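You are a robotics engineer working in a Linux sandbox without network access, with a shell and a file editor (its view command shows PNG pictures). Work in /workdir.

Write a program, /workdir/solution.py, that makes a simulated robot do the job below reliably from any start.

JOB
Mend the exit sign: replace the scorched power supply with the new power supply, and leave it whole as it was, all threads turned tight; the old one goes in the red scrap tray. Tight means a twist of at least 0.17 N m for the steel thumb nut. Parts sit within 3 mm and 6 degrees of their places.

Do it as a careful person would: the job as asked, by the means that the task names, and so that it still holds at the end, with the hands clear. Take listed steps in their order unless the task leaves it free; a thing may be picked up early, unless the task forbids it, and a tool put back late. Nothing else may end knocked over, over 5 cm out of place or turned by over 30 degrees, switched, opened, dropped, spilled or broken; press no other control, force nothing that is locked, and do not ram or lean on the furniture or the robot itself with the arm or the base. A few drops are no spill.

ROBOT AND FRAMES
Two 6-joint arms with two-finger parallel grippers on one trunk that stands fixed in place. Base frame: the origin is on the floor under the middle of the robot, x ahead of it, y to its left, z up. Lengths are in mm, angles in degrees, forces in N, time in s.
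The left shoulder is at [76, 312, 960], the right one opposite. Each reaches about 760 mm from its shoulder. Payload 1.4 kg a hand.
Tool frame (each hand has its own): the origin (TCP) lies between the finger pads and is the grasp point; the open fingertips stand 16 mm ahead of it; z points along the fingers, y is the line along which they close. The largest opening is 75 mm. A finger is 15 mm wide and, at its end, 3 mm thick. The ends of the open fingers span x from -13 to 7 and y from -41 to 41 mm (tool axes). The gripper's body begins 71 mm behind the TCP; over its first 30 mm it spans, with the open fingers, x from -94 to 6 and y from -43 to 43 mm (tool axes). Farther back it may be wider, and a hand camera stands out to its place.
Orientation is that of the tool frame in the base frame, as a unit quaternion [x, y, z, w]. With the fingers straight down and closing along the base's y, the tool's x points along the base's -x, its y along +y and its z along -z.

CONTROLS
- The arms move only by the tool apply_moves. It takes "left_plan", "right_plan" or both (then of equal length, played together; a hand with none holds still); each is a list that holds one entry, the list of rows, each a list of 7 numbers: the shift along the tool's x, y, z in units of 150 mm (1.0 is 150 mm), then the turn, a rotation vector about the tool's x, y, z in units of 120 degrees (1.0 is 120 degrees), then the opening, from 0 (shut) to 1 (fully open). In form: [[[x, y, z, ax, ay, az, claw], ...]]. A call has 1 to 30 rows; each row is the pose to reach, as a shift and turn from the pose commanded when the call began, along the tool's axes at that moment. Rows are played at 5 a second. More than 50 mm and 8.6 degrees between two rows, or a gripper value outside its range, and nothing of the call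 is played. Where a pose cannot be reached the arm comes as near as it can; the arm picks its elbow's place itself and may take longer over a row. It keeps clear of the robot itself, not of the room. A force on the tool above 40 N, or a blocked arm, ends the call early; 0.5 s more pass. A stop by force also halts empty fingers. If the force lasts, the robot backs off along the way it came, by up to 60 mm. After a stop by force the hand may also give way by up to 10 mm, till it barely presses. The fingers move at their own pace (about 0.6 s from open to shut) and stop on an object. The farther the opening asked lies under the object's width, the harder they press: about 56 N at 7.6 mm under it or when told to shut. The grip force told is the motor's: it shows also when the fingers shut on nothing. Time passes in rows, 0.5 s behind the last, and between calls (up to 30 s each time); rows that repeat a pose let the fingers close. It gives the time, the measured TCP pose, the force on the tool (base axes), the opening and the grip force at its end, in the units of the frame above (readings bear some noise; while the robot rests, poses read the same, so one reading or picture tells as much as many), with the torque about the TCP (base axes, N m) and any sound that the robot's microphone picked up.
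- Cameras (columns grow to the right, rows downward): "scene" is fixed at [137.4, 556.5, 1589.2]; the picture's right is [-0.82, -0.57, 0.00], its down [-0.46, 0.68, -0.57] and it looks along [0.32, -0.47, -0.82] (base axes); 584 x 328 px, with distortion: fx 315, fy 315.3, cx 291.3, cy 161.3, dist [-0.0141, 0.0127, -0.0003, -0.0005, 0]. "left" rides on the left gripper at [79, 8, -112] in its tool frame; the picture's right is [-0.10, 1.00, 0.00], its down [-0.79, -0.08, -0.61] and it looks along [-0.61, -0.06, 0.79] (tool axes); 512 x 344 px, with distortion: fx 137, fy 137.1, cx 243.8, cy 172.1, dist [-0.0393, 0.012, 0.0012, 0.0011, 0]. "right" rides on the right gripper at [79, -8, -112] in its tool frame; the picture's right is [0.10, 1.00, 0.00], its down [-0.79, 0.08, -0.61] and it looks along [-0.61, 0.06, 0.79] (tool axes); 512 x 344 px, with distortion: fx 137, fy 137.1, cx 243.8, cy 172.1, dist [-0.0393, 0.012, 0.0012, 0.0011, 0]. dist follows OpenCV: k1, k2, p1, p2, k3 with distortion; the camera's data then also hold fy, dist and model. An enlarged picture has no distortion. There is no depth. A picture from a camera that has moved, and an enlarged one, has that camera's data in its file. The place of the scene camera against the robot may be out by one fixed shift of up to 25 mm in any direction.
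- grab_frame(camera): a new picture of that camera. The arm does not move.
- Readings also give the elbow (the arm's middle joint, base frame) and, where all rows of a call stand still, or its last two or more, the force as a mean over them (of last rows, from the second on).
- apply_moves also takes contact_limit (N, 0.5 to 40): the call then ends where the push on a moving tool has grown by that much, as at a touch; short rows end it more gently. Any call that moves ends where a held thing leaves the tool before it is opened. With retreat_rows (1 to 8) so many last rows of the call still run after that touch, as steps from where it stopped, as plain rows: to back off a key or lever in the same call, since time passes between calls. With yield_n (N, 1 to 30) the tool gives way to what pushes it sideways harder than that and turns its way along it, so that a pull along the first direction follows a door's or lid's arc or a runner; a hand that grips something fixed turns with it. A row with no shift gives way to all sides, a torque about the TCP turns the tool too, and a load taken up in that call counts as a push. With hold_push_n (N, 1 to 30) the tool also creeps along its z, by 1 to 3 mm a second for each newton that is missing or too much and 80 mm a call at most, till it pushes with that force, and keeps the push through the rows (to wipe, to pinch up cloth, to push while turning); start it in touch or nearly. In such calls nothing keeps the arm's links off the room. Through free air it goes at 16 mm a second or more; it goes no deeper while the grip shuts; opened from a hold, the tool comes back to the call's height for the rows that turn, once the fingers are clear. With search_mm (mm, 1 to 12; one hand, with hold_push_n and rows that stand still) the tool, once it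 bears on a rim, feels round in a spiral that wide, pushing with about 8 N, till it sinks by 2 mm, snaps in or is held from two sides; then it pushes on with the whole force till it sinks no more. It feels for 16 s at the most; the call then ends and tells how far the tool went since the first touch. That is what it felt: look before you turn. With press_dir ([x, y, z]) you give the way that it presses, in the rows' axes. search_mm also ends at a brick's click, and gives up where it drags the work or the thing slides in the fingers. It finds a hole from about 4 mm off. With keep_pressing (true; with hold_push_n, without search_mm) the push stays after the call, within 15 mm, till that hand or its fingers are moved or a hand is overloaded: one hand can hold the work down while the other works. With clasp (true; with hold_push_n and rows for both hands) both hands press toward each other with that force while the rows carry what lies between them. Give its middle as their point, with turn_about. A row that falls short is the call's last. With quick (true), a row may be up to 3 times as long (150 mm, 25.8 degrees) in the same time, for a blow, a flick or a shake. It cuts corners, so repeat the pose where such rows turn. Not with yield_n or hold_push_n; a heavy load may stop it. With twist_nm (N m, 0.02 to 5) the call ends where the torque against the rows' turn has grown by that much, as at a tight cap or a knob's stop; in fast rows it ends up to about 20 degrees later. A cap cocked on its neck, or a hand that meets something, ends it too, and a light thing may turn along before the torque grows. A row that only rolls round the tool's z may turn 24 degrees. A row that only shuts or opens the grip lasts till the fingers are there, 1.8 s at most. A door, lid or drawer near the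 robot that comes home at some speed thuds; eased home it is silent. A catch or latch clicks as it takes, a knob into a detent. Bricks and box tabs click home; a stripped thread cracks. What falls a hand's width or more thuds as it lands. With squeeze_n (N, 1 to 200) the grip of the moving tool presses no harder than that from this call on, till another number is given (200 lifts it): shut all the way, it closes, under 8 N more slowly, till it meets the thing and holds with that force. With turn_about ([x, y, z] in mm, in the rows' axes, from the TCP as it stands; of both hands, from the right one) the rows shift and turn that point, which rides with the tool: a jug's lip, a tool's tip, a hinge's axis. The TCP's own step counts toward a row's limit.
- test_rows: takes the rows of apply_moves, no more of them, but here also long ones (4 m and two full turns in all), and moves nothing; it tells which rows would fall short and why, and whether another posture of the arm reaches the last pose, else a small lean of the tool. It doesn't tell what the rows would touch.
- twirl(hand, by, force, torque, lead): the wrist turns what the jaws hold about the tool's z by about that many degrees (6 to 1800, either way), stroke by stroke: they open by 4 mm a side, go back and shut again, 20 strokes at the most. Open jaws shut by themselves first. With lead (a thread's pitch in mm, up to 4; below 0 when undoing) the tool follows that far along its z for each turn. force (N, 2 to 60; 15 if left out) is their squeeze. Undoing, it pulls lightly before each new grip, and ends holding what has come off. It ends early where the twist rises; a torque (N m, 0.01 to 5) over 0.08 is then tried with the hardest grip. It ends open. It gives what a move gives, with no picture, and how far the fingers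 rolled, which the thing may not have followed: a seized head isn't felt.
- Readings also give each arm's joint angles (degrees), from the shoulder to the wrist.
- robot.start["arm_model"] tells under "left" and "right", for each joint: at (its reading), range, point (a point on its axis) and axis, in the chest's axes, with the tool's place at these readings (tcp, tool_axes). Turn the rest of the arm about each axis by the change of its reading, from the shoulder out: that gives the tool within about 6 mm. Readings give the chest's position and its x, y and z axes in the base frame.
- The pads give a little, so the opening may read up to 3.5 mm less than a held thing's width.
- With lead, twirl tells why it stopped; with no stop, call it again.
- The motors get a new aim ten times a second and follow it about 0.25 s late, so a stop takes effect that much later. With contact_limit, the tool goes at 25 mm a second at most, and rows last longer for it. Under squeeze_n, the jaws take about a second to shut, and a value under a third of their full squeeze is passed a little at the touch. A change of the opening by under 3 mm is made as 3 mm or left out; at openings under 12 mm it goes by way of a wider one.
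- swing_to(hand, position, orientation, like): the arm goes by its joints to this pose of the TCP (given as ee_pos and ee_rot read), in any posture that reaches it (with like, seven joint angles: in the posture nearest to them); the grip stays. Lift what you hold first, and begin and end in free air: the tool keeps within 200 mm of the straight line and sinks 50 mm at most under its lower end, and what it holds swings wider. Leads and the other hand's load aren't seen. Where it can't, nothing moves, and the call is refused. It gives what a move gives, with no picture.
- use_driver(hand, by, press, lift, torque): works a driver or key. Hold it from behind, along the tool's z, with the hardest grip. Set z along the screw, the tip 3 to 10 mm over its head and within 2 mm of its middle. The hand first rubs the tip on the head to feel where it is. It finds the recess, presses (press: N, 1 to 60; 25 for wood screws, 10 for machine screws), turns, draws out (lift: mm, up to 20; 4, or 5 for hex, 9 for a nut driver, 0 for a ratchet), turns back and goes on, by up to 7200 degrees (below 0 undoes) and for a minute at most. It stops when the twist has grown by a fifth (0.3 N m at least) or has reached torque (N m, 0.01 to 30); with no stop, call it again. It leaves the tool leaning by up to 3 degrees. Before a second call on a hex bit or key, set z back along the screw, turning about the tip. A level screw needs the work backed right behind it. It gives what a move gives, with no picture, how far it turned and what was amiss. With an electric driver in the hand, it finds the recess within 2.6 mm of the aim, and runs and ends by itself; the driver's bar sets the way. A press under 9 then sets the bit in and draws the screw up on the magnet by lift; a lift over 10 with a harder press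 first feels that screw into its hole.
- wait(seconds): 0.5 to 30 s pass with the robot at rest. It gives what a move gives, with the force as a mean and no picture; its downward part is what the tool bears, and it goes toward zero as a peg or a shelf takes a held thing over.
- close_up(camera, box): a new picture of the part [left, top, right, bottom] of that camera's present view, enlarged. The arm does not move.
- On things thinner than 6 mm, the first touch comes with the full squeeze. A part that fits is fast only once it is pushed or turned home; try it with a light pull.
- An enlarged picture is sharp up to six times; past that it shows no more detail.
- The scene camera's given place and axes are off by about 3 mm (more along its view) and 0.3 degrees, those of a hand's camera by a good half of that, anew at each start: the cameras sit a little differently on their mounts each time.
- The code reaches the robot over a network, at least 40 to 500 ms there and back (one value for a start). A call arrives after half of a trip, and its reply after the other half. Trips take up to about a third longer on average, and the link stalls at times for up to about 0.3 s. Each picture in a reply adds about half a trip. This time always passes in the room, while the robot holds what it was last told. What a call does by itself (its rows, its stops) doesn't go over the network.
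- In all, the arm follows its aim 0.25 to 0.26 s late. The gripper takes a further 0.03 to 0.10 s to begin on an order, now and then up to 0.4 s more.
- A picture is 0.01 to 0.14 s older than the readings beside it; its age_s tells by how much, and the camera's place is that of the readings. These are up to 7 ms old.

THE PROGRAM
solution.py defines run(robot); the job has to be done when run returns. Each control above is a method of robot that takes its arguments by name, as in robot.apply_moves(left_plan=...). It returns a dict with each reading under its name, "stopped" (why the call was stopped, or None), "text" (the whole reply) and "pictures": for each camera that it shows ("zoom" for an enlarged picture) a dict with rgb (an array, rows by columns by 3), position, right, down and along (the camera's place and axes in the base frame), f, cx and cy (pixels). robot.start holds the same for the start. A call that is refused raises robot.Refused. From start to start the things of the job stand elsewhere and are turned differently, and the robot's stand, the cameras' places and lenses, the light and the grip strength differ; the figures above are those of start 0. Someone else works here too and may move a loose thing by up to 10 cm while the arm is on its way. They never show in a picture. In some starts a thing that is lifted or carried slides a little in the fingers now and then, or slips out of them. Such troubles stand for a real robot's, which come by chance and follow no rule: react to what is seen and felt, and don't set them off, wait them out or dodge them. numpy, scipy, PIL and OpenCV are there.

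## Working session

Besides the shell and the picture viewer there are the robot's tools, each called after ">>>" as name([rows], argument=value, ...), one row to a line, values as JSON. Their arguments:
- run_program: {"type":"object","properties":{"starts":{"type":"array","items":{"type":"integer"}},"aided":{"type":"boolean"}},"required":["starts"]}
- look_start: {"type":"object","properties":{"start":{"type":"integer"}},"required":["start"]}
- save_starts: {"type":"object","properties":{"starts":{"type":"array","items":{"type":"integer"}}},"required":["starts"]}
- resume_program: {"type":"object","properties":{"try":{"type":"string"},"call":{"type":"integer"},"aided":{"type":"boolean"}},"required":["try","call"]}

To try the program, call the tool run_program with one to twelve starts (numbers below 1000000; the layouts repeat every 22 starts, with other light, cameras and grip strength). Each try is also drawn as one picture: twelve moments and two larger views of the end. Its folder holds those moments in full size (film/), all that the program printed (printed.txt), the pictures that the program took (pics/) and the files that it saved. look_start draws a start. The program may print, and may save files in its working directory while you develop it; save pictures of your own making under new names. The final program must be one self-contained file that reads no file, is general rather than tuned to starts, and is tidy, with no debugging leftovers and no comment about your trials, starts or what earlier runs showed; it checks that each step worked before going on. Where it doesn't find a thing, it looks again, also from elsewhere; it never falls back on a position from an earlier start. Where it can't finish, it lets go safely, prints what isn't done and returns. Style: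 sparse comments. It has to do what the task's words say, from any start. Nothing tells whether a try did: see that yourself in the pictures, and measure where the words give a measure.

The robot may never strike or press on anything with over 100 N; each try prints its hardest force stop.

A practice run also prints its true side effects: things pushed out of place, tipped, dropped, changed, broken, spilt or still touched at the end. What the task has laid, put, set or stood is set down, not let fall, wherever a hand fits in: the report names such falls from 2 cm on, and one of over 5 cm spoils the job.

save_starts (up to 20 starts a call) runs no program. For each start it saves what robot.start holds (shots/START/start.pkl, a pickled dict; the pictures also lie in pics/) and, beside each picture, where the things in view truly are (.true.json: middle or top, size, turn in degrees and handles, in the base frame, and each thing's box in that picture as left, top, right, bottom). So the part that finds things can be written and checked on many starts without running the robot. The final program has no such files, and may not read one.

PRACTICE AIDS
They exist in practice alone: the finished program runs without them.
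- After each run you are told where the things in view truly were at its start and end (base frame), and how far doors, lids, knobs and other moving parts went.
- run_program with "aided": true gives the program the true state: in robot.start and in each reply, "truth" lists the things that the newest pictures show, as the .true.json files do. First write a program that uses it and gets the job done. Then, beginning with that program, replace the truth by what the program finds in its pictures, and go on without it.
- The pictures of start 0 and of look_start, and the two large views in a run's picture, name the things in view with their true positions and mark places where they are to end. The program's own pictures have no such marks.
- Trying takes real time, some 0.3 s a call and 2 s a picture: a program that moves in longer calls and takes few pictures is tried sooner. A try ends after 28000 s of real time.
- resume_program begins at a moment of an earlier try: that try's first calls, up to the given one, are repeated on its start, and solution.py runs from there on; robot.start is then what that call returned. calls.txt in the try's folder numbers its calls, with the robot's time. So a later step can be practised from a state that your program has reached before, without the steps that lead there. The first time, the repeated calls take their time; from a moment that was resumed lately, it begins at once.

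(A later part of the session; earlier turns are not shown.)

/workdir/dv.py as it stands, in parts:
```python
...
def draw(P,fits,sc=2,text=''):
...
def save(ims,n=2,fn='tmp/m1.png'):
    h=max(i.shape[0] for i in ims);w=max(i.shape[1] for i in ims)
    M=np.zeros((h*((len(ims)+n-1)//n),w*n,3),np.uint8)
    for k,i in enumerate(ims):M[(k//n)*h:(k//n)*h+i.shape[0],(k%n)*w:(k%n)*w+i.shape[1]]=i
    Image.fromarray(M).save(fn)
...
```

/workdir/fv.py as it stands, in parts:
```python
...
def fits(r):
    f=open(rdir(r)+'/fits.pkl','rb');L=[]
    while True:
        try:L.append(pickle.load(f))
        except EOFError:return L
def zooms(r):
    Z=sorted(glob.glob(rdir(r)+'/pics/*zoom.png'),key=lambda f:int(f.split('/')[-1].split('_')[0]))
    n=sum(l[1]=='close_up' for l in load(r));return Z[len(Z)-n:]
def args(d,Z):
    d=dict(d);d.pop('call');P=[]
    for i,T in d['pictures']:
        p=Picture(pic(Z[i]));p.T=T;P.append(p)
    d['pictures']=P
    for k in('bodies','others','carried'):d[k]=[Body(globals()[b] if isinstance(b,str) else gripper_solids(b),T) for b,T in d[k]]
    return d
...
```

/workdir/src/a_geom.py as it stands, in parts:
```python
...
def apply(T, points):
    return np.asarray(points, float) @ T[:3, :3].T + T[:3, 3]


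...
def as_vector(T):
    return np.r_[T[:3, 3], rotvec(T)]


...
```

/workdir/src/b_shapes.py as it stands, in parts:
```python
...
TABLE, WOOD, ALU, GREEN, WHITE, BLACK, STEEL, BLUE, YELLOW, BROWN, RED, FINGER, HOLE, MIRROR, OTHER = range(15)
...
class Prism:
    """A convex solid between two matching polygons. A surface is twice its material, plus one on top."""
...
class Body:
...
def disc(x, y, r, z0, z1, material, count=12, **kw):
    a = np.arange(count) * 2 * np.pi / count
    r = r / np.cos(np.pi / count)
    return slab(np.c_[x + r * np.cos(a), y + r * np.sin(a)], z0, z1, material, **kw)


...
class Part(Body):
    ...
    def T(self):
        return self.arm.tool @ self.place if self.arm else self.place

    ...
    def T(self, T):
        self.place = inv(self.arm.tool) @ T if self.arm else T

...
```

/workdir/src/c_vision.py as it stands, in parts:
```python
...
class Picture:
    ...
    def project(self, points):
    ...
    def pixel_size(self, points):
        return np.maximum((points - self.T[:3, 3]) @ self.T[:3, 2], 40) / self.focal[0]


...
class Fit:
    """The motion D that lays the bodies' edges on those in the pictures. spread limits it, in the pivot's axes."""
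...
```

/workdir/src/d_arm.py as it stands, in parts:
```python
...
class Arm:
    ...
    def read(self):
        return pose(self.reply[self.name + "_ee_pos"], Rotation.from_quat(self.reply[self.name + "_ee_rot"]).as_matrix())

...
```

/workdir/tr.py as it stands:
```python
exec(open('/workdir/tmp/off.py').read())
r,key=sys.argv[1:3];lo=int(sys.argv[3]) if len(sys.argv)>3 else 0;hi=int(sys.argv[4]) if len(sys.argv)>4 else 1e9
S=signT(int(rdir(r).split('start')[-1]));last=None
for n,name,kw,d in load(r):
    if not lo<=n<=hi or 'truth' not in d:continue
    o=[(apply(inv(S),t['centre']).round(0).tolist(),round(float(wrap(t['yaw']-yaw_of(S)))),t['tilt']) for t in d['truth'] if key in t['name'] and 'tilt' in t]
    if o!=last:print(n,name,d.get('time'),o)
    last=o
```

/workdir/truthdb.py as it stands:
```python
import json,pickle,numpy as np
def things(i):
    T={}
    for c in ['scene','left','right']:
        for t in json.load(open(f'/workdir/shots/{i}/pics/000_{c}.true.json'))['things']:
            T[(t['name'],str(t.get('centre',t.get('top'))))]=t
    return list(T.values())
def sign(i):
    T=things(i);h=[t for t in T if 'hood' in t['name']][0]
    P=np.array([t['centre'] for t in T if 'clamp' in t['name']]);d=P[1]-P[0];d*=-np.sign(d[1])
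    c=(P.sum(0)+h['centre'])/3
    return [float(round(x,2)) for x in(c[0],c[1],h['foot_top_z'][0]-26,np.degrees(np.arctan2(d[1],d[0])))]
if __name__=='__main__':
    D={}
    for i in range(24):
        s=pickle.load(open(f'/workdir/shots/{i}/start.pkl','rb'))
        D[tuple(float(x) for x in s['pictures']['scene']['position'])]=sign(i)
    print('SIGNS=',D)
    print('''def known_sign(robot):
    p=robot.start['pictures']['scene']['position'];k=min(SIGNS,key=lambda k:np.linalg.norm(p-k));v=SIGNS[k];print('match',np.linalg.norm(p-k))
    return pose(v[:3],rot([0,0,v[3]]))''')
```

```bash
cd /workdir && cat src/g_job.py; cat ex6.py dev.py devlog.py mk.sh d.sh ck.py tmp/ed.py; wc known.py
```

```text
# ---------------------------------------------------------------- the job

SQUEEZE = 30


class Job(Planner):
    def lookout(self, arm, target, place=(320, 290, 1020)):
        """Joint angles from which a hand, out of the other's way, looks at a point."""
        place = np.array(place) * (1, -arm.side, 1)
        way = apply(inv(arm.stand), target) - place
        nearer = max(norm(way[:2]) - 450, 0)
        pitch = np.clip(bearing((80 - way[2], 110 + norm(way[:2]) - nearer)) - 18, 15, 38)
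        return arm.solve(arm.stand @ hand(place + nearer * unit(way * (1, 1, 0)), np.clip(bearing(way), -60, 60) - 90, pitch))

    def withdraw(self, arm, target=None):
        q = self.lookout(arm, (170 * arm.side, -20, 0) if target is None else target)
        if np.abs(q - arm.q).max() > 4:
            self.travel(arm, arm.forward(q)[0])

    def travel(self, arm, goal):
        if not arm.in_step:
            arm.swing(arm.q)
        arm.correction = np.eye(4)
        arm.follow(self.route(arm, goal))

    def get_bearings(self):
        for arm in self.arms:
            arm.set_base(np.eye(4))
            arm.swing(self.lookout(arm, (550, 0, 750)))
        for arm in self.arms:
            self.calibrate(arm)
            for y in (-300, 300, 0, None):
                if self.find_sign(arm):
                    break
                if y is None:
                    raise Trouble(f"the {arm.name} hand's camera does not show the sign")
                arm.swing(self.lookout(arm, (600, y, 750), (350, 220, 1000)))
        self.survey()

    def survey(self):
        """Looks over the whole bench from both sides, and for whatever is missing."""
        for arm in self.arms:
            if not self.held(arm):
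                arm.opening = 75.0
                self.withdraw(arm)
        for arm in self.arms:
            self.look(arm)
        views = [(arm, arm.picture(FLOOR[20:-20:20, 20::20].reshape(-1, 3))) for arm in self.arms]
        for part in self.parts:
            if not part.found:
                self.find(part, views)
        self.chart([picture for _, picture in views])
        dump_chart(self, "survey")  #DEV

    def recover(self):
        """Takes stock after a step has failed."""
        for arm in self.arms:
            for part in self.held(arm):
                if abs(arm.width + 1 - part.width) > 3:
                    part.give_to(None)
                    part.found = False
        if not all(part.found for part in self.parts):
            self.survey()

    def attempt(self, step):
        for _ in range(2):
            try:
                return step()
            except Trouble as trouble:
                dbg("TROUBLE", trouble)  #DEV
                self.recover()
        return step()

    def make_room(self):
        self.reserved = []
        for part, goals in ((self.new, self.home_of), (self.hood, self.spots), (self.old, self.spots_in_tray)):
            self.reserve(part, self.plan(part, goals(part), but=[*self.nuts, *self.clamps, self.hood, self.old]))

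    def home_of(self, part):
        yaws = range(0, 360, 15) if part.solids is NUT else [0]
        return np.array([part.home @ turn(z=yaw) for yaw in yaws]), np.zeros(len(yaws))

    def spot(self, arm, part, within):
        """Looks at a part at rest from a hand that is near it."""
        picture = self.look(arm, apply(part.T, part.points * 1.2))
        spread = (within, within, 0.5 if picture.sure else 2, 0.3, 0.3, 0.1 if part.solids is NUT else 5)
        if not self.measure(part, [picture], spread, within):
            part.found = False
            raise Trouble(f"the {part.name} is not where it was")

    def hover(self, part):
        return shift(z=part.height - part.grip_height + 24)

    def reach(self, arm, part, grasp):
        """Brings the open fingers round a part."""
        self.withdraw(self.other(arm))
        arm.opening = part.opening
        top = max(part.rim - part.T[2, 3], 0) if part.over_home(part.T) else 0
        hover = shift(z=max(top, part.height) - part.grip_height + 26)
        self.travel(arm, hover @ part.T @ grasp)
        self.spot(arm, part, 12)
        arm.move(hover @ part.T @ grasp, part.T @ grasp)
        for _ in range(3):
            self.spot(arm, part, 4)
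            miss = gap(arm.tool, part.T @ grasp)
            dbg("reach", part.name, miss)  #DEV
            if norm(miss[:2]) < 2.5 and abs(miss[2]) < 2.4:
                break
            pads = apply(arm.tool, (0, 0, 10))
            if abs(miss[2]) < 2.4:
                arm.trim(pads, *miss[[0, 1, 5]])
            else:
                arm.dip(pads, miss[2])

    def close_on(self, arm, part, squeeze=SQUEEZE):
        arm.grip(0, squeeze_n=squeeze)
        if abs(arm.width + 1 - part.width) > 3:
            raise Trouble(f"the fingers did not close on the {part.name}")

    def take(self, arm, part, grasp):
        """Notes the part as held, squared up between the pads, and lifts it clear."""
        part.give_to(arm)
        part.place = as_pose(as_vector(part.place @ grasp) * (1, 0, 1, 0, 1, 0)) @ inv(grasp)
        arm.rise(max(part.rim - part.T[2, 3], 0) + 14 if part.over_home(part.T) else 14, pace=5)

    def inspect(self, part, both=False):
        """Finds where a held part is, by the camera of its own hand or by both."""
        arm = part.arm
        pictures = [self.look(eye, apply(part.T, part.points)) for eye in (arm, self.other(arm))[:1 + both]]
        if not self.measure(part, pictures, (3, 0.5, 3, 0.7, 4, 0.7), 5, arm.tool @ shift(z=10)):
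            raise Trouble(f"the {part.name} is not to be seen in the hand")
        return pictures

    def let_go(self, part):
        arm = part.arm
        part.give_to(None)
        arm.grip(part.opening)
        arm.rise(max(part.T[2, 3] + part.height, part.rim * part.over_home(part.T)) + 32 - arm.tool[2, 3])
        return arm

    def set_down(self, part, place):
        arm = part.arm
        self.travel(arm, shift(z=40 if place[2, 3] > 1 else 14) @ place @ inv(part.place))
        self.inspect(part)
        arm.move(*[shift(z=z) @ place @ inv(part.place) for z in (8, 4, 2, 0, -1.5, -3)])
        show(arm, f"down {gap(place, part.T)}")  #DEV
        T = level(part.T)
        self.let_go(part)
        part.T = shift(z=place[2, 3] - T[2, 3]) @ T
        self.spot(arm, part, 6)

    def align(self, part, place):
        """Brings a held part to just over its seat, allowing for the arc along which it will sink."""
        arm = part.arm
        for _ in range(6):
            self.inspect(part, both=True)
            point, miss = part.T[:3, 3], gap(part.T, place)
            above, arc = point[2] - part.rim, arm.slopes(point)[:3, 1]
            miss[:2] += above * arc[:2] / arc[2]
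            dbg("align", part.name, miss, above, tru(part.name.split()[-1]))  #DEV
            if norm(miss[3:5]) > 2.5 or norm(miss[:2]) > 6 or not 0.5 < above < 9:
                arm.move(shift(z=part.rim + 4 - place[2, 3]) @ place @ inv(part.place))
            elif norm(miss[:2]) > 0.4 or abs(miss[5]) > 0.6:
                arm.trim(point, *miss[[0, 1, 5]])
            else:
                return

    def seat(self, part, place):
        arm = part.arm
        self.withdraw(self.other(arm), place[:3, 3])
        self.travel(arm, shift(z=part.rim + 12 - place[2, 3]) @ place @ inv(part.place))
        self.inspect(part, both=True)
        ckpt("over" + str(self.parts.index(part)), self)  #DEV
        arm.move(shift(z=part.rim + 4 - place[2, 3]) @ place @ inv(part.place))
        self.align(part, place)
        arm.dip(part.T[:3, 3], part.rim - 5 - part.T[2, 3])
        show(arm, f"dipped {gap(place, part.T)}")  #DEV
        if part.T[2, 3] > part.rim - 2:
            raise Trouble(f"the {part.name} does not go into its seat")
        arm.move(shift(z=(6 if part.solids is NUT else 0) - 3) @ place @ inv(part.place), pace=4)
        show(arm, f"down {gap(place, part.T)}")  #DEV
        if part is self.new:
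            for push in (10, 18, 26, 32):
                arm.load(part.T[:3, 3], push)
                show(arm, f"push {push} {gap(place, part.T)}")  #DEV
                if arm.reply.get("heard"):
                    break
            arm.load(part.T[:3, 3], 0)
        self.let_go(part)
        self.spot(arm, part, 3)
        dbg("seated", gap(part.home, part.T), tru(part.name.split()[-1]))  #DEV

    def carry(self, part, goals):
        for arm, grasp, place in self.plan(part, goals(part)):
            if not part.arm:
                self.reach(arm, part, grasp)
                self.close_on(arm, part)
                self.take(arm, part, grasp)
            if part.over_home(place):
                self.seat(part, place)
            else:
                self.set_down(part, place)
        self.reserved = [entry for entry in self.reserved if entry[0] is not part]

    def unscrew(self, nut):
        arm, pitch, yaws = self.stroke(nut)

        def tool(yaw):
            return hand(apply(nut.T, (0, 0, nut.grip_height)), yaw, pitch)

        outer = yaws[np.abs(yaws - 90 * np.sign(nut.home[0, 3])).argmin()]
        self.reach(arm, nut, inv(nut.T) @ tool(outer))
        arm.move(*map(tool, yaws[yaws <= outer][::-1]))
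        for _ in range(int(4000 / np.ptp(yaws))):
            self.close_on(arm, nut)
            arm.move(*map(tool, yaws))
            before = arm.tool[2, 3]
            arm.rise(8)
            dbg("stroke", arm.width, before, arm.tool[2, 3] - before)  #DEV
            if arm.tool[2, 3] - before > 5:
                grasp = inv(nut.T) @ tool(yaws[-1])
                nut.T = shift(z=arm.tool[2, 3] - before) @ nut.T
                return self.take(arm, nut, grasp)
            arm.move(tool(yaws[-1]))
            arm.grip(nut.width + 12)
            nut.T = shift(z=np.ptp(yaws) / 360) @ nut.T
            arm.move(*map(tool, yaws[::-1]))
        raise Trouble("the thumb nut does not come off")
def steps(J):
    S=[('begin',lambda:(J.get_bearings(),J.make_room()))]
    for k,n in enumerate(J.nuts):S.append((f'nut{k}',lambda n=n:(J.unscrew(n),J.carry(n,J.spots))))
    for k,c in enumerate(J.clamps):S.append((f'clamp{k}',lambda c=c:J.carry(c,J.spots)))
    S+=[('hood',lambda:J.carry(J.hood,J.spots)),('old',lambda:J.carry(J.old,J.spots_in_tray)),('new',lambda:J.carry(J.new,J.home_of)),('Hood',lambda:J.carry(J.hood,J.home_of))]
    for k,c in list(enumerate(J.clamps))[::-1]:S.append((f'Clamp{k}',lambda c=c:J.carry(c,J.home_of)))
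    for k,c in list(enumerate(J.nuts))[::-1]:S.append((f'Nut{k}',lambda c=c:J.carry(c,J.home_of)))
    return S
def run(robot):
    robot=Logged(robot);t=_tm.process_time()
    if 'CKPT' in globals():J=restore(robot)
    else:J=Job(robot);J.step=0
    try:
        for name,f in steps(J)[J.step:]:
            J.attempt(f);J.step+=1;ckpt('after'+name,J);dbg('cpu',_tm.process_time()-t)
    except Trouble as e:print(name,e);dbg(name,e)


np.set_printoptions(precision=2,suppress=True,linewidth=200)
_dbg=open('dbg.txt','w')
_R=[None]
def dbg(*a):
    print(f'[{_R[0]._n-1 if _R[0] else 0}]',*[round(float(x),2) if isinstance(x,(float,np.floating)) else x for x in a],file=_dbg,flush=True)
def show(A,tag=''):
    L=A.reply;n=A.name
    dbg(tag,'t',L['time'],'p',A.tool[:3,3],'q',A.q.round(1),'lag',A.q_command-A.q,'F',L[n+'_contact_force'],'T',L[n+'_wrist_torque'],'w',L[n+'_width'],L[n+'_grasp_force'],L['stopped'] or '',*[(k,v) for k,v in L.items() if 'sound' in k or 'hear' in k])
_fits=open('fits.pkl','wb');_nfit=[0]
def logfit(a):
    def body(b):
        for k in('HOOD','CLAMP','NUT','SUPPLY','SCORCHED','TRAY','BENCH','BOARD','WALL'):
            if b.solids is globals().get(k):return k,b.T
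        return float(2*abs(b.solids[-8].corners[0,1])),b.T
    d={k:v for k,v in a.items() if k!='self'}
    for k in('bodies','others','carried'):d[k]=[body(b) for b in d[k]]
    d['pictures']=[(p.id,p.T) for p in d['pictures']];d['call']=_R[0]._n-1
    _pk.dump(d,_fits);_fits.flush();_nfit[0]+=1
def snap(F,tag='',*a):
    dbg(f'  fit{_nfit[0]-1}',tag,float(F.share),F.count,*a)
def tru(key):
    S=known_sign(_R[0])
    return [(apply(inv(S),t['centre']).round(1).tolist(),round(float(wrap(t['yaw']-yaw_of(S)))),t['tilt']) for t in getattr(_R[0],'__dict__').get('truth',[]) if key in t['name'] and 'tilt' in t]
def _plain(o,memo):
    if isinstance(o,Logged):return ('@robot',)
    if isinstance(o,list):
        for k in('HOOD','CLAMP','NUT','SUPPLY','SCORCHED','TRAY'):
            if o is globals().get(k):return ('@g',k)
        return [_plain(x,memo) for x in o]
    if isinstance(o,tuple):return ('@t',[_plain(x,memo) for x in o])
    if isinstance(o,dict):return {k:_plain(v,memo) for k,v in o.items() if k not in('pictures','truth')}
    if hasattr(o,'__dict__') and type(o).__name__ in globals():
        if id(o) in memo:return ('@ref',id(o))
        memo[id(o)]=1
        return ('@o',type(o).__name__,id(o),{k:_plain(v,memo) for k,v in o.__dict__.items() if k not in('rgb','features','debug')})
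    return o
def _unplain(o,robot,memo):
    if isinstance(o,list):return [_unplain(x,robot,memo) for x in o]
    if isinstance(o,dict):return {k:_unplain(v,robot,memo) for k,v in o.items()}
    if isinstance(o,tuple):
        if o[0]=='@robot':return robot
        if o[0]=='@g':return globals()[o[1]]
        if o[0]=='@t':return tuple(_unplain(x,robot,memo) for x in o[1])
        if o[0]=='@ref':return memo[o[1]]
        x=memo[o[2]]=object.__new__(globals()[o[1]]);x.__dict__.update({k:_unplain(v,robot,memo) for k,v in o[3].items()});return x
    return o
def ckpt(tag,state):
    _pk.dump((_R[0]._n,_R[0].key,_plain(state,{})),open(f'ck_{_R[0]._n-1}_{tag}.pkl','wb'));dbg('CKPT',tag)
def restore(robot):
    import base64,zlib
    n,robot.key,s=_pk.loads(zlib.decompress(base64.b64decode(CKPT)));robot._n=n;return _unplain(s,robot,{})
def dump_chart(B,tag):
    im=np.stack([np.clip(B.heights()*3,0,255),B.bare*160,np.clip(B.clutter*2,0,255)],-1).astype(np.uint8)
    cv2.imwrite(f'chart_{_R[0]._n-1}_{tag}.png',np.ascontiguousarray(im.transpose(1,0,2)[::-1]))
import pickle as _pk, time as _tm
class Logged:
    def __init__(s,r):
        s._r=r; _R[0]=s; s.start=r.start; s.Refused=r.Refused; s._f=open('log.pkl','wb'); s._n=0; s._k=0; s._put('start',{},r.start)
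        try:s.key=np.array(r.start['pictures']['scene']['position'])
        except Exception:s.key=None
    def _put(s,name,kw,rep):
        d={k:v for k,v in rep.items() if k!='pictures'}
        _pk.dump((s._n,name,kw,d),s._f); s._f.flush(); s._n+=1
        if 'truth' in rep: s.truth=rep['truth']
        if rep.get('heard') or rep.get('stopped') or rep.get('refused'):dbg('!!',name,rep.get('heard'),rep.get('stopped'),rep.get('refused'))
    def __getattr__(s,name):
        f=getattr(s._r,name)
        def call(**kw):
            try: rep=f(**kw)
            except s.Refused as e:
                s._put(name,kw,{'refused':str(e)}); raise
            s._put(name,kw,rep)
            if name=='close_up':
                rep={'pictures':{'zoom':dict(rep['pictures']['zoom'],id=s._k)}};s._k+=1
            return rep
        return call
#!/bin/bash
cd /workdir; cat src/*.py dev.py devlog.py known.py "$@" > solution.py; python3 -m py_compile solution.py
#!/bin/bash
d=$(ls -d /workdir/runs/${1:-*}* | tail -1); echo $d
grep -v "stroke 2\| look 0.[789]\| look 1\|fit[0-9]* [a-z ]* \(0.[89]\|1.0\)\|cpu\| reach " $d/dbg.txt | sed 's/ t [0-9.]* p .* F / F /; s/  */ /g' | cut -c1-${2:-190}
import sys,glob,base64,zlib
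from rl import rdir
f=glob.glob(rdir(sys.argv[1])+f'/ck_*{sys.argv[2]}*.pkl')[0]
open('/workdir/solution.py','a').write('\nCKPT=%r\n'%base64.b64encode(zlib.compress(open(f,'rb').read())).decode());print(f)
def sub(f,a,b):
    f=f if '/' in f or f.endswith('.py') else [x for x in __import__('glob').glob('/workdir/src/*.py') if x.split('/')[-1][0]==f][0]
    s=open(f).read();assert s.count(a)==1,(f,a,s.count(a));open(f,'w').write(s.replace(a,b))
def between(f,a,b,new):
    f=[x for x in __import__('glob').glob('/workdir/src/*.py') if x.split('/')[-1][0]==f][0]
    s=open(f).read();assert s.count(a)==1,(f,a,s.count(a));i=s.index(a);j=s.index(b,i+1) if b else len(s);open(f,'w').write(s[:i]+new+s[j:])
   5  180 1567 known.py
```

```bash
cd /workdir && ./d.sh 019 170 | tail -75; cat fv.py; cat tmp/off.py
```

```text
[362] fit1 end clamp 0.08 9 [-12.94 -5.06 0.05 0. 0. 0.3 ]
[362] TROUBLE the end clamp is not where it was
[368] plan end clamp 0.52 2 [('right', array([-3., -0., 39.]), 20, array([134., -0.]), 180, 90)]
[378] CKPT over2
[381] align end clamp [ -1.08 1.76 -56.92 0.44 0.25 -0.19] 0.92 [([-235.1, -67.1, 21.0], -1, 0), ([128.7, -0.9, 104.0], -180, 0)]
[384] fit28 end clamp 0.78 86 [ 0.04 0.05 0.08 0.08 0.17 -0. ]
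[384] align end clamp [ -0.12 -0.31 -52.01 0.28 0.02 0.14] -3.99 [([-235.1, -67.1, 21.0], -1, 0), ([128.8, 0.1, 99.0], -180, 0)]
[387] align end clamp [ -0.78 0.57 -55.21 0.28 0.2 -0.19] -0.79 [([-235.1, -67.1, 21.0], -1, 0), ([128.8, 0.1, 102.0], -180, 0)]
[390] align end clamp [ -1.43 3. -63.87 0.04 0.1 -0.2 ] 7.87 [([-235.1, -67.1, 21.0], -1, 0), ([128.7, -0.9, 111.0], -180, 0)]
[393] align end clamp [ -0.26 0.83 -62.87 -0.47 -0.27 0.11] 6.87 [([-235.1, -67.1, 21.0], -1, 0), ([128.0, 1.2, 110.0], -180, 1)]
[396] align end clamp [ 0.08 -0.91 -64.19 -0.99 -0.23 -0.04] 8.19 [([-235.1, -67.1, 21.0], -1, 0), ([127.2, 3.3, 111.0], -180, 1)]
[398] dipped [-0.12 -2.15 56.02 -0.53 -0.06 -0.1 ] F [-1.6, -0.6, 4.1] T [-0.02, 0.01, -0.01] w 41.4 29.3 
[398] TROUBLE the end clamp does not go into its seat
[398] plan end clamp 0.0 2 [('right', array([-6., 0., 39.]), 20, array([134., -0.]), 180, 90)]
[401] CKPT over2
[404] align end clamp [ -2.04 2.03 -57.09 0.57 0.4 0.12] 1.09 [([-235.1, -67.1, 21.0], -1, 0), ([129.7, -1.0, 104.0], -180, 1)]
[407] align end clamp [ -0.65 -0.07 -58.47 0. -0.02 -0.27] 2.47 [([-235.1, -67.1, 21.0], -1, 0), ([128.0, 1.2, 105.0], -180, 0)]
[410] fit52 end clamp 0.79 87 [ 0.03 0.02 -0.02 0.08 -0.02 0.04]
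[410] align end clamp [ -0.15 -0.87 -57.64 -0.23 -0.11 -0.01] 1.64 [([-235.1, -67.1, 21.0], -1, 0), ([128.0, 1.2, 104.0], -180, 0)]
[413] align end clamp [ -0.14 0.46 -56.41 0.13 -0.31 0.15] 0.41 [([-235.1, -67.1, 21.0], -1, 0), ([127.8, 0.2, 103.0], -180, 0)]
[416] align end clamp [ -2.62 2.21 -60. 0.43 0.48 0.02] 4.0 [([-235.1, -67.1, 21.0], -1, 0), ([129.7, -1.0, 107.0], -180, 0)]
[419] align end clamp [ -0.31 -1.06 -59.74 -0.2 -0.25 0.03] 3.74 [([-235.1, -67.1, 21.0], -1, 0), ([128.1, 2.2, 107.0], -180, 0)]
[421] dipped [ 0.75 -0.95 53.43 -0.75 0.03 -0.02] F [-1.8, -0.3, 0.5] T [-0.04, -0.02, 0.02] w 41.4 29.5 
[422] down [ 0.71 -1.16 -0.67 -0.11 -0.16 -0.18] F [0.8, -0.2, 3.3] T [0.02, 0.11, -0.01] w 41.4 29.4 
[425] seated [ 0.61 -0.82 -0.52 -0.12 -0.18 -0.14] [([-235.1, -67.1, 21.0], -1, 0), ([128.8, 0.1, 47.0], -180, 0)]
[425] CKPT afterClamp1
[425] plan end clamp 0.07 2 [('left', array([-3., -0., 39.]), 20, array([-134., 0.]), 0, -90)]
[430] fit66 look 0.68 101 left [1.34 1.36 0.78 0.29 0.22 0.29] [ 0.89 0.18 -0.05 0.01 0.01 0.13]
[436] CKPT over1
[439] align end clamp [ -1.72 2.99 -58.57 0.29 -0.33 0.48] 2.57 [([-126.2, -3.0, 106.0], -1, 0), ([128.8, 0.1, 47.0], -180, 0)]
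[442] align end clamp [ 0.2 1.79 -56.69 0.14 -0.62 -0.44] 0.69 [([-128.0, -1.8, 104.0], 0, 0), ([128.8, 0.1, 47.0], -180, 0)]
[445] align end clamp [ 0.18 1.74 -56.68 0.12 -0.61 -0.22] 0.68 [([-128.0, -1.8, 104.0], 0, 0), ([128.8, 0.1, 47.0], -180, 0)]
[448] align end clamp [ 0.17 1.68 -56.65 0.02 -0.6 -0.22] 0.65 [([-128.0, -1.8, 104.0], 0, 0), ([128.8, 0.1, 47.0], -180, 0)]
[451] align end clamp [ 0.23 -0.6 -54.71 -0.53 -0.65 0.1 ] -1.29 [([-128.9, -0.7, 102.0], -1, 1), ([128.8, 0.1, 47.0], -180, 0)]
[454] align end clamp [ 0.25 1.9 -58.26 0.1 -0.36 0. ] 2.26 [([-128.0, -1.8, 105.0], -1, 0), ([128.8, 0.1, 47.0], -180, 0)]
[456] dipped [-2.32 5.34 55.96 0.45 0.6 0.11] F [-0.8, -0.1, 2.6] T [-0.02, 0.06, 0.01] w 41.6 28.9 
[456] TROUBLE the end clamp does not go into its seat
[456] plan end clamp 0.0 2 [('left', array([-3., -0., 37.]), 21, array([-134., 0.]), 0, -90)]
[459] CKPT over1
[462] align end clamp [ 0.84 2.95 -58.63 0.22 -0.06 -0.34] 2.63 [([-129.1, -2.7, 106.0], 0, 1), ([128.8, 0.1, 47.0], -180, 0)]
[465] align end clamp [ -0.82 -0.48 -56.23 -0.52 0.26 0.42] 0.23 [([-127.8, 0.2, 103.0], -1, 1), ([128.8, 0.1, 47.0], -180, 0)]
[468] align end clamp [ 0.7 2.44 -57.74 0.53 -0.2 -0.05] 1.74 [([-129.1, -2.7, 105.0], -1, 1), ([128.8, 0.1, 47.0], -180, 0)]
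[471] align end clamp [ -0.45 -0.41 -57.84 0.13 0.01 0.19] 1.84 [([-127.8, 0.2, 105.0], -1, 1), ([128.8, 0.1, 47.0], -180, 0)]
[474] align end clamp [ 0.76 0.03 -57.77 0.21 -0.38 0.03] 1.77 [([-128.8, 0.3, 105.0], -1, 0), ([128.8, 0.1, 47.0], -180, 0)]
[477] align end clamp [ -0.09 0.06 -58.04 0.27 -0.1 -0.21] 2.04 [([-127.8, 0.2, 105.0], 0, 1), ([128.8, 0.1, 47.0], -180, 0)]
[478] dipped [ 0.06 0.09 50.85 -0.84 0.21 0.51] F [-0.6, -0.8, 0.6] T [0.0, 0.0, 0.02] w 41.6 29.1 
[479] down [ 0.3 -0.76 -0.4 0.01 0.12 -0.14] F [0.3, 0.3, 3.3] T [0.04, 0.03, 0.01] w 41.6 30.0 
[482] seated [ 0.15 -0.7 -0.42 0.01 0.02 -0.25] [([-127.9, -0.8, 47.0], 0, 0), ([128.8, 0.1, 47.0], -180, 0)]
[482] CKPT afterClamp0
[482] plan thumb nut 0.0 2 [('right', array([-3., 0., 20.]), 20, array([134., -0.]), 180, 90)]
[493] fit118 thumb nut 0.61 39 [ 0.3 -0. 0.3 -0.03 -1.05 -0. ]
[493] CKPT over4
[496] fit121 thumb nut 0.75 43 [-0.33 -0.03 -0.16 -0.06 0.1 -0. ]
[496] align thumb nut [ -0.13 2.35 -17.87 0.41 0.16 -0.08] 2.67 [([-217.5, -9.7, 8.0], -107, 0), ([133.7, -1.5, 93.0], -16, 1)]
[499] fit124 thumb nut 0.68 40 [-1.01 -0.06 -0.68 0.02 0.37 0.01]
[499] align thumb nut [ 0.92 -0.53 -15.34 -0.1 -0.14 0.17] 0.14 [([-217.5, -9.7, 8.0], -107, 0), ([133.9, 0.5, 91.0], -16, 1)]
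[502] fit127 thumb nut 0.61 36 [-0.24 -0.04 -0.09 0.01 0.04 0. ]
[502] align thumb nut [ -1.01 1.11 -21.37 -0.08 0.13 0.14] 6.17 [([-217.5, -9.7, 8.0], -107, 0), ([135.9, 0.3, 98.0], -16, 1)]
[505] fit130 thumb nut 0.61 38 [-0.31 -0.02 -0.25 0.02 0.13 0. ]
[505] align thumb nut [ 0.25 -0.8 -21.66 -0.8 -0.45 -0.23] 6.46 [([-217.5, -9.7, 8.0], -107, 0), ([135.1, 2.4, 98.0], -16, 1)]
[508] fit133 thumb nut 0.64 40 [-0.44 -0.02 -0.22 -0.03 0.27 0. ]
[508] align thumb nut [ 0.1 0.66 -21.98 -0.42 -0.62 -0.04] 6.78 [([-217.5, -9.7, 8.0], -107, 0), ([136.0, 1.3, 99.0], -16, 1)]
[511] fit136 thumb nut 0.67 38 [ 0.03 0.02 0.01 -0. -0.01 -0. ]
[511] align thumb nut [ 0.29 -2.06 -21.7 -1.01 -0.64 0.09] 6.5 [([-217.5, -9.7, 8.0], -107, 0), ([135.4, 4.4, 98.0], -16, 2)]
[513] dipped [ 0.19 -0.3 13.16 -0.33 0.24 0.2 ] F [-2.2, -1.3, 0.7] T [0.03, 0.0, 0.0] w 22.7 25.9 
[514] down [-0.36 -0.32 12.22 0.22 0.4 0.01] F [0.8, -0.3, 7.0] T [0.0, 0.07, 0.01] w 22.7 25.5 
[517] fit138 thumb nut 0.09 7 [-0.44 0.16 0.02 -0. 0. 0. ]
[517] TROUBLE the thumb nut is not where it was
[524] fit141 find thumb nut 0.48 31 [250.15 -19.02 -0.03 -0.01 0. 89.07] [0.48]
[525] fit142 find thumb nut 0.5 37 [249.71 -19.21 -0.09 -0.01 0.01 41.4 ] [0.5]
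[526] fit143 find thumb nut 0.0 0 [122.05 132.91 0.03 -0. 0. 27.77] [0.0]
[527] fit144 find thumb nut 0.03 4 [119.6 164.8 0.02 -0. 0. 97.23] [0.03]
[528] fit145 find thumb nut 0.0 0 [-503.41 -116.36 0. 0. 0. 153.34] [0.0]
[529] fit146 find thumb nut 0.46 23 [-538.45 -146.27 -0.06 -0.01 0. 159.07] [0.46]
[529] Nut1 the thumb nut is not to be seen
exec(open('/workdir/tmp/off.py').read())
def fits(r):
    f=open(rdir(r)+'/fits.pkl','rb');L=[]
    while True:
        try:L.append(pickle.load(f))
        except EOFError:return L
def zooms(r):
    Z=sorted(glob.glob(rdir(r)+'/pics/*zoom.png'),key=lambda f:int(f.split('/')[-1].split('_')[0]))
    n=sum(l[1]=='close_up' for l in load(r));return Z[len(Z)-n:]
def args(d,Z):
    d=dict(d);d.pop('call');P=[]
    for i,T in d['pictures']:
        p=Picture(pic(Z[i]));p.T=T;P.append(p)
    d['pictures']=P
    for k in('bodies','others','carried'):d[k]=[Body(globals()[b] if isinstance(b,str) else gripper_solids(b),T) for b,T in d[k]]
    return d
if __name__=='__main__':
    ims=[]
    for a in sys.argv[1:]:
        if a[0]=='r':L=fits(a[1:]);Z=zooms(a[1:]);r=a;continue
        d=args(L[int(a)],Z);F=Fit(**d)
        for p in d['pictures']:ims.append(draw(p,[F],1.5 if len(sys.argv)<7 else 1,f'{r} {a} {F.share:.2f} {F.count}'))
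    save(ims,2 if len(sys.argv)<7 else 3)
import sys,time;sys.path.insert(0,'/workdir')
from truthdb import *;from dv import *
def dbg(*a):print(*a)
def snap(*a,**k):pass
for f in sorted(glob.glob('/workdir/src/*.py')):exec(open(f).read())
class FakeRobot:
    Refused=KeyError
    def __init__(s,i):s.start=pickle.load(open(f'/workdir/shots/{i}/start.pkl','rb'))
def signT(i):
    s=sign(i);return pose(s[:3],rot([0,0,s[3]]))
```

```bash
cd /workdir && cat dv.py rl.py tmp/jl.py; cat > tmp/n1.py <<'E'
exec(open('/workdir/fv.py').read().split("if __name__")[0])
L=fits('19');Z=zooms('19');ims=[]
for k in (141,142,118,121):
    d=args(L[k],Z)
    for p in d['pictures']:
        c=p.project(apply(d['bodies'][0].T,(0,0,7)));r=int(22/p.pixel_size(d['bodies'][0].T[:3,3]))
        x,y=c.astype(int);im=np.pad(p.rgb,((200,200),(200,200),(0,0)))[y-r+200:y+r+200,x-r+200:x+r+200]
        print(k,r,p.T[:3,3].round())
        ims.append(cv2.resize(im,(400,400),interpolation=cv2.INTER_CUBIC).clip(0,255).astype(np.uint8))
from PIL import Image
Image.fromarray(np.vstack([np.hstack(ims[:3]),np.hstack(ims[3:])])).save('tmp/m1.png')
E
python3 tmp/n1.py
```

```text
from rl import *
import cv2
def logfit(a):pass
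def draw(P,fits,sc=2,text=''):
    im=cv2.resize(P.rgb.astype(np.uint8),None,fx=sc,fy=sc,interpolation=cv2.INTER_CUBIC)
    for F in fits:
        if not hasattr(F,'debug'):continue
        edges,D,good,err=F.debug;k=0
        for e in edges:
            if e.picture is P:
                for a,g,s in zip(P.project(e.points@D[:3,:3].T+D[:3,3]),good[k:],e.sure):
                    cv2.circle(im,tuple(int(round(x*16)) for x in (a+.5)*sc-.5),int(8+5*sc),((0,255,255) if s else (0,120,255)) if g else ((255,0,0) if s else (255,160,0)),-1,cv2.LINE_AA,4)
            k+=len(e.points)
    cv2.putText(im,text,(4,14),0,0.45,(255,0,255),1,cv2.LINE_AA)
    return im
def save(ims,n=2,fn='tmp/m1.png'):
    h=max(i.shape[0] for i in ims);w=max(i.shape[1] for i in ims)
    M=np.zeros((h*((len(ims)+n-1)//n),w*n,3),np.uint8)
    for k,i in enumerate(ims):M[(k//n)*h:(k//n)*h+i.shape[0],(k%n)*w:(k%n)*w+i.shape[1]]=i
    Image.fromarray(M).save(fn)
def plot(x,y,title='',size=260,line=False):
    im=np.full((size,size if not line else 2*size,3),255,np.uint8);h,w=im.shape[:2]
    f=lambda v,V,n:(10+(v-V.min())/(np.ptp(V)+1e-9)*(n-20))
    x,y=np.asarray(x),np.asarray(y);X=f(x,x,w).astype(int);Y=h-f(y,y,h).astype(int)
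    cv2.line(im,(int(f(0,x,w)),0),(int(f(0,x,w)),h),(200,200,200));cv2.line(im,(0,h-int(f(0,y,h))),(w,h-int(f(0,y,h))),(200,200,200))
    for p in zip(X,Y):cv2.circle(im,tuple(map(int,p)),1,(0,0,200),-1)
    if line:cv2.polylines(im,[np.c_[X,Y].astype(np.int32)],False,(120,120,255))
    cv2.putText(im,f'{title} x{x.min():.2f}..{x.max():.2f} y{y.min():.2f}..{y.max():.2f}',(2,10),0,.36,(200,0,0));cv2.rectangle(im,(0,0),(w,h),(0,0,0));return im
import pickle,numpy as np,glob,json
from PIL import Image
from scipy.spatial.transform import Rotation as Rot
np.set_printoptions(precision=2,suppress=True,linewidth=200)
def rdir(n): n=str(n).split("_"); return glob.glob(f"/workdir/runs/{int(n[0]):03d}_"+("start"+n[1] if len(n)>1 else "*"))[0]
def load(n):
    f=open(rdir(n)+'/log.pkl','rb');L=[]
    while True:
        try:L.append(pickle.load(f))
        except EOFError:return L
def pic(fn):
    p=json.load(open(fn[:-4]+'.json'))
    for k in('position','right','down','along','dist'):
        if k in p:p[k]=np.array(p[k],float)
    p['rgb']=np.array(Image.open(fn).convert('RGB'));return p
exec(open('/workdir/tmp/off.py').read())
def joints(r,lo=0,hi=1e9):
    R=FakeRobot(int(rdir(r).split('start')[-1])%22);L=load(r);R.start.update({k:v for k,v in L[0][3].items() if k!='pictures'})
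    A={n:Arm(R,n) for n in('left','right')};C={}
    for n,name,kw,d in L:
        if name=='swing_to':a=kw['hand'];C[a]=pose(kw['position'],Rot.from_quat(kw['orientation']).as_matrix());rows=0
        elif name=='apply_moves':
            a='left' if 'left_plan' in kw else 'right';row=np.array(kw[a+'_plan'][0][-1]);rows=len(kw[a+'_plan'][0]);C[a]=C[a]@as_pose(np.r_[row[:3]*150,row[3:6]*120])
        else:continue
        q0=A[a].q;c0=A[a].q_command;A[a].take(d);A[a].q_command=A[a].solve(C[a])
        if lo<=n<=hi:yield n,a,rows,A[a].q_command-c0,A[a].q-q0,A[a].q_command-A[a].q,d
if __name__=='__main__':
  np.set_printoptions(formatter={'float':lambda x:f'{x:5.2f}'})
  for lo,hi in zip(sys.argv[2::2],sys.argv[3::2]):
    for n,a,rows,dc,dq,lag,d in joints(sys.argv[1],int(lo),int(hi)):print(n,a[0],f'{rows:2d}','dc',dc.clip(-9,9),'dq',dq.clip(-9,9),'lag',lag)
141 39 [ 477. -282.  344.]
142 32 [-238. -241.  373.]
118 45 [250.   8. 193.]
118 13 [-331. -189.  327.]
121 46 [252.   7. 181.]
121 13 [-331. -189.  327.]
```

View /workdir/tmp/m1.png

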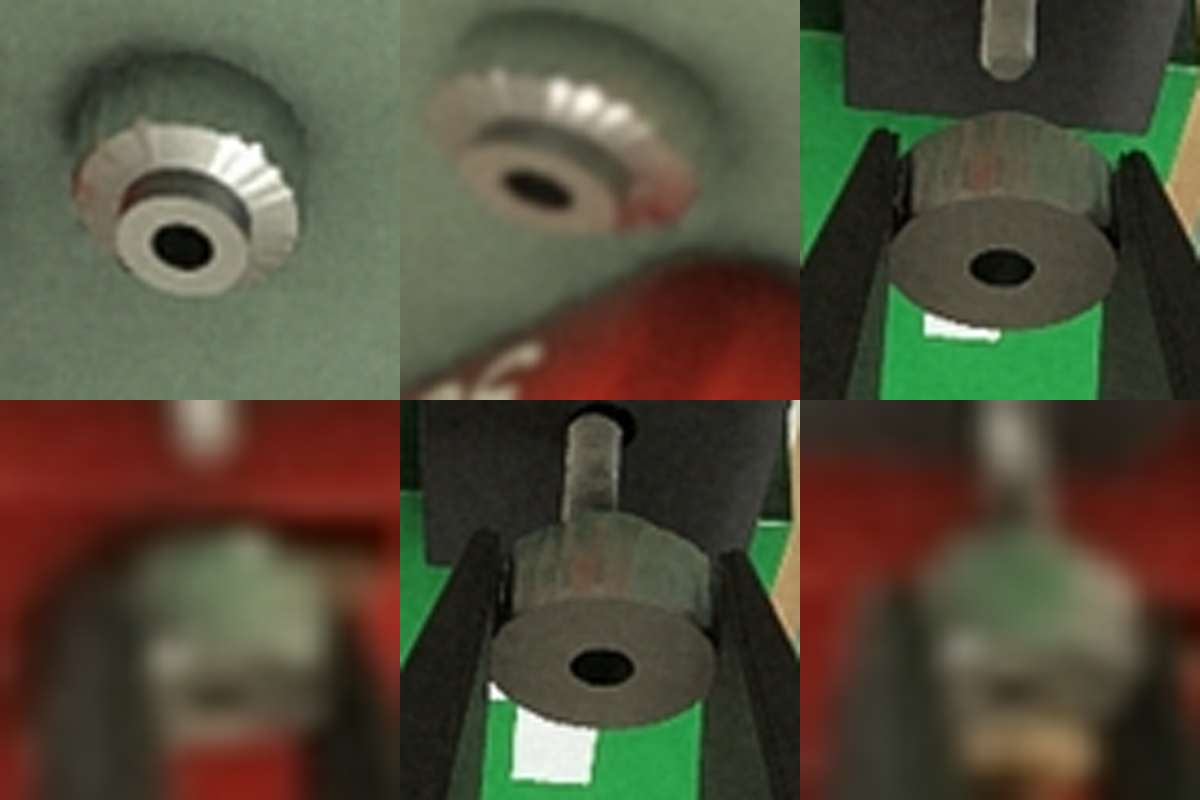

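```bash
cd /workdir && cat known.py; cat > tmp/n2.py <<'E'
exec(open('/workdir/fv.py').read().split("if __name__")[0])
L=fits('19');Z=zooms('19');ims=[]
def ring(r,z,n=32):
    a=np.arange(n)*2*np.pi/n;return np.c_[r*np.cos(a),r*np.sin(a),np.full(n,z)]
def nut(h,rc=6.8,zc=3,r=12.0):
    return [disc(0,0,r,h,15,STEEL,count=32,sides=MIRROR),disc(0,0,3.4,15,15.05,HOLE,count=16),disc(0,0,rc,0,zc,STEEL,count=24,sides=MIRROR),Prism(ring(rc,zc),ring(r-.1,h),MIRROR,traced=False)]
for k in (118,121,127):
  for h in (3,3.5,4,4.5,5,5.5):
    d=args(L[k],Z);d['pictures']=d['pictures'][:1];T=d['bodies'][0].T;d['bodies']=[Body(nut(h),T)]
    F=Fit(**d);e=F.debug[3][F.debug[2]];print(k,h,round(F.share,2),F.count,e.std().round(2),as_vector(F.D@T))
    if h==4.5:ims.append(draw(d['pictures'][0],[F],2))
save(ims,2)
E
python3 tmp/n2.py; python3 tr.py 19 nut 488 503
```

```text
SIGNS= {(137.4, 556.5, 1589.2): [507.67, 101.0, 740.0, -87.54], (-22.5, 476.8, 1620.6): [512.0, 46.0, 747.0, -83.26], (180.6, 207.8, 1723.6): [515.0, 88.0, 731.0, -91.34], (169.2, 134.4, 1758.8): [484.33, 106.0, 746.0, -83.49], (-101.8, 580.0, 1908.2): [509.0, -24.0, 738.0, -92.68], (-54.6, 379.3, 1610.5): [508.0, -51.0, 741.0, -91.79], (126.5, 561.6, 1573.3): [527.67, 32.67, 739.0, -95.15], (94.6, 505.2, 1600.5): [506.0, 103.33, 737.0, -84.62], (114.8, 540.9, 1599.5): [490.33, 24.67, 739.0, -87.98], (140.4, -195.4, 1801.9): [479.0, -38.0, 738.0, -90.45], (110.1, 317.0, 1732.8): [483.0, 133.0, 746.0, -83.26], (35.9, 179.7, 1744.6): [479.67, 7.33, 733.0, -85.29], (73.4, 235.1, 1729.4): [468.67, 79.67, 733.0, -85.74], (443.9, 497.5, 1526.0): [490.33, -260.0, 747.0, -130.72], (58.1, 566.0, 1567.1): [513.33, 90.33, 744.0, -86.19], (184.2, 524.9, 1525.6): [513.33, 83.33, 737.0, -85.29], (-67.8, 690.1, 1356.2): [499.33, 67.67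, 737.0, -83.96], (675.0, 492.0, 1407.7): [474.0, -270.0, 743.0, -133.42], (158.9, 575.2, 1576.4): [527.0, 92.67, 730.0, -87.75], (141.4, -45.7, 1767.7): [525.0, 88.0, 746.0, -83.71], (242.3, 596.4, 1586.0): [531.0, 41.0, 747.0, -96.74], (134.4, 121.6, 1761.2): [501.67, 23.0, 740.0, -96.07], (159.0, 258.8, 1727.7): [507.67, 100.67, 746.0, -87.53], (128.3, 36.9, 1781.6): [512.0, 46.0, 731.0, -83.26]}
def known_sign(robot):
    p=robot.key;k=min(SIGNS,key=lambda k:np.linalg.norm(p-k));v=SIGNS[k]
    return pose(v[:3],rot([0,0,v[3]]))
known_sign3=pose(SIGNS[(169.2, 134.4, 1758.8)][:3],rot([0,0,SIGNS[(169.2, 134.4, 1758.8)][3]]))
118 3 0.84 32 0.19 [ 133.29   -0.23   95.      0.85    0.22 -179.78]
118 3.5 0.84 32 0.29 [ 133.18   -0.24   94.93    0.8     0.23 -179.78]
118 4 0.88 41 0.37 [ 133.31   -0.24   94.99    1.06    0.23 -179.78]
118 4.5 0.88 45 0.36 [ 133.65   -0.22   95.19    1.29    0.21 -179.78]
118 5 0.88 46 0.37 [ 133.95   -0.22   95.36    1.49    0.19 -179.78]
118 5.5 0.85 42 0.29 [ 134.01   -0.21   95.39    1.61    0.18 -179.78]
121 3 0.88 37 0.31 [ 134.06   -1.68   84.86   -0.31   -0.6  -179.93]
121 3.5 0.89 37 0.38 [ 133.79   -1.72   84.7    -0.4    -0.62 -179.92]
121 4 0.9 39 0.38 [ 133.8    -1.72   84.69   -0.24   -0.63 -179.92]
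121 4.5 0.94 46 0.41 [ 133.94   -1.71   84.77   -0.13   -0.64 -179.92]
121 5 0.94 47 0.38 [ 134.42   -1.72   85.06    0.23   -0.65 -179.92]
121 5.5 0.94 47 0.39 [ 134.89   -1.68   85.34    0.27   -0.63 -179.92]
127 3 0.91 35 0.21 [134.53   0.31  88.33   0.26  -0.12 179.86]
127 3.5 0.91 35 0.3 [134.31   0.3   88.2    0.39  -0.14 179.86]
127 4 0.95 41 0.45 [134.29   0.29  88.19   0.36  -0.13 179.86]
127 4.5 0.96 43 0.3 [134.12   0.27  88.08   0.4   -0.13 179.86]
127 5 0.93 46 0.3 [135.29   0.34  88.8   -0.21  -0.11 179.86]
127 5.5 0.93 45 0.42 [135.     0.33  88.61  -0.05  -0.11 179.86]
488 apply_moves 1040.0 [([-218.0, -10.0, 8.0], -107, 0), ([217.0, -8.0, 8.0], -16, 0)]
489 apply_moves 1041.6 [([-218.0, -10.0, 8.0], -107, 0), ([218.0, -10.0, 21.0], -16, 0)]
491 apply_moves 1048.5 [([-218.0, -10.0, 8.0], -107, 0), ([134.0, 0.0, 104.0], -16, 0)]
494 apply_moves 1050.8 [([-218.0, -10.0, 8.0], -107, 0), ([134.0, -1.0, 93.0], -16, 1)]
497 apply_moves 1053.4 [([-218.0, -10.0, 8.0], -107, 0), ([134.0, 0.0, 91.0], -16, 1)]
500 apply_moves 1055.4 [([-218.0, -10.0, 8.0], -107, 0), ([136.0, 0.0, 98.0], -16, 1)]
503 apply_moves 1058.0 [([-218.0, -10.0, 8.0], -107, 0), ([135.0, 2.0, 98.0], -16, 1)]
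```

```bash
cd /workdir && python3 tmp/jl.py 19 376 422 434 479 491 514
```

```text
Traceback (most recent call last):
  File "/workdir/tmp/jl.py", line 15, in <module>
    for n,a,rows,dc,dq,lag,d in joints(sys.argv[1],int(lo),int(hi)):print(n,a[0],f'{rows:2d}','dc',dc.clip(-9,9),'dq',dq.clip(-9,9),'lag',lag)
                                ~~~~~~^^^^^^^^^^^^^^^^^^^^^^^^^^^^^
  File "/workdir/tmp/jl.py", line 8, in joints
    a='left' if 'left_plan' in kw else 'right';row=np.array(kw[a+'_plan'][0][-1]);rows=len(kw[a+'_plan'][0]);C[a]=C[a]@as_pose(np.r_[row[:3]*150,row[3:6]*120])
                                                                                                                  ~^^^
KeyError: 'left'
```

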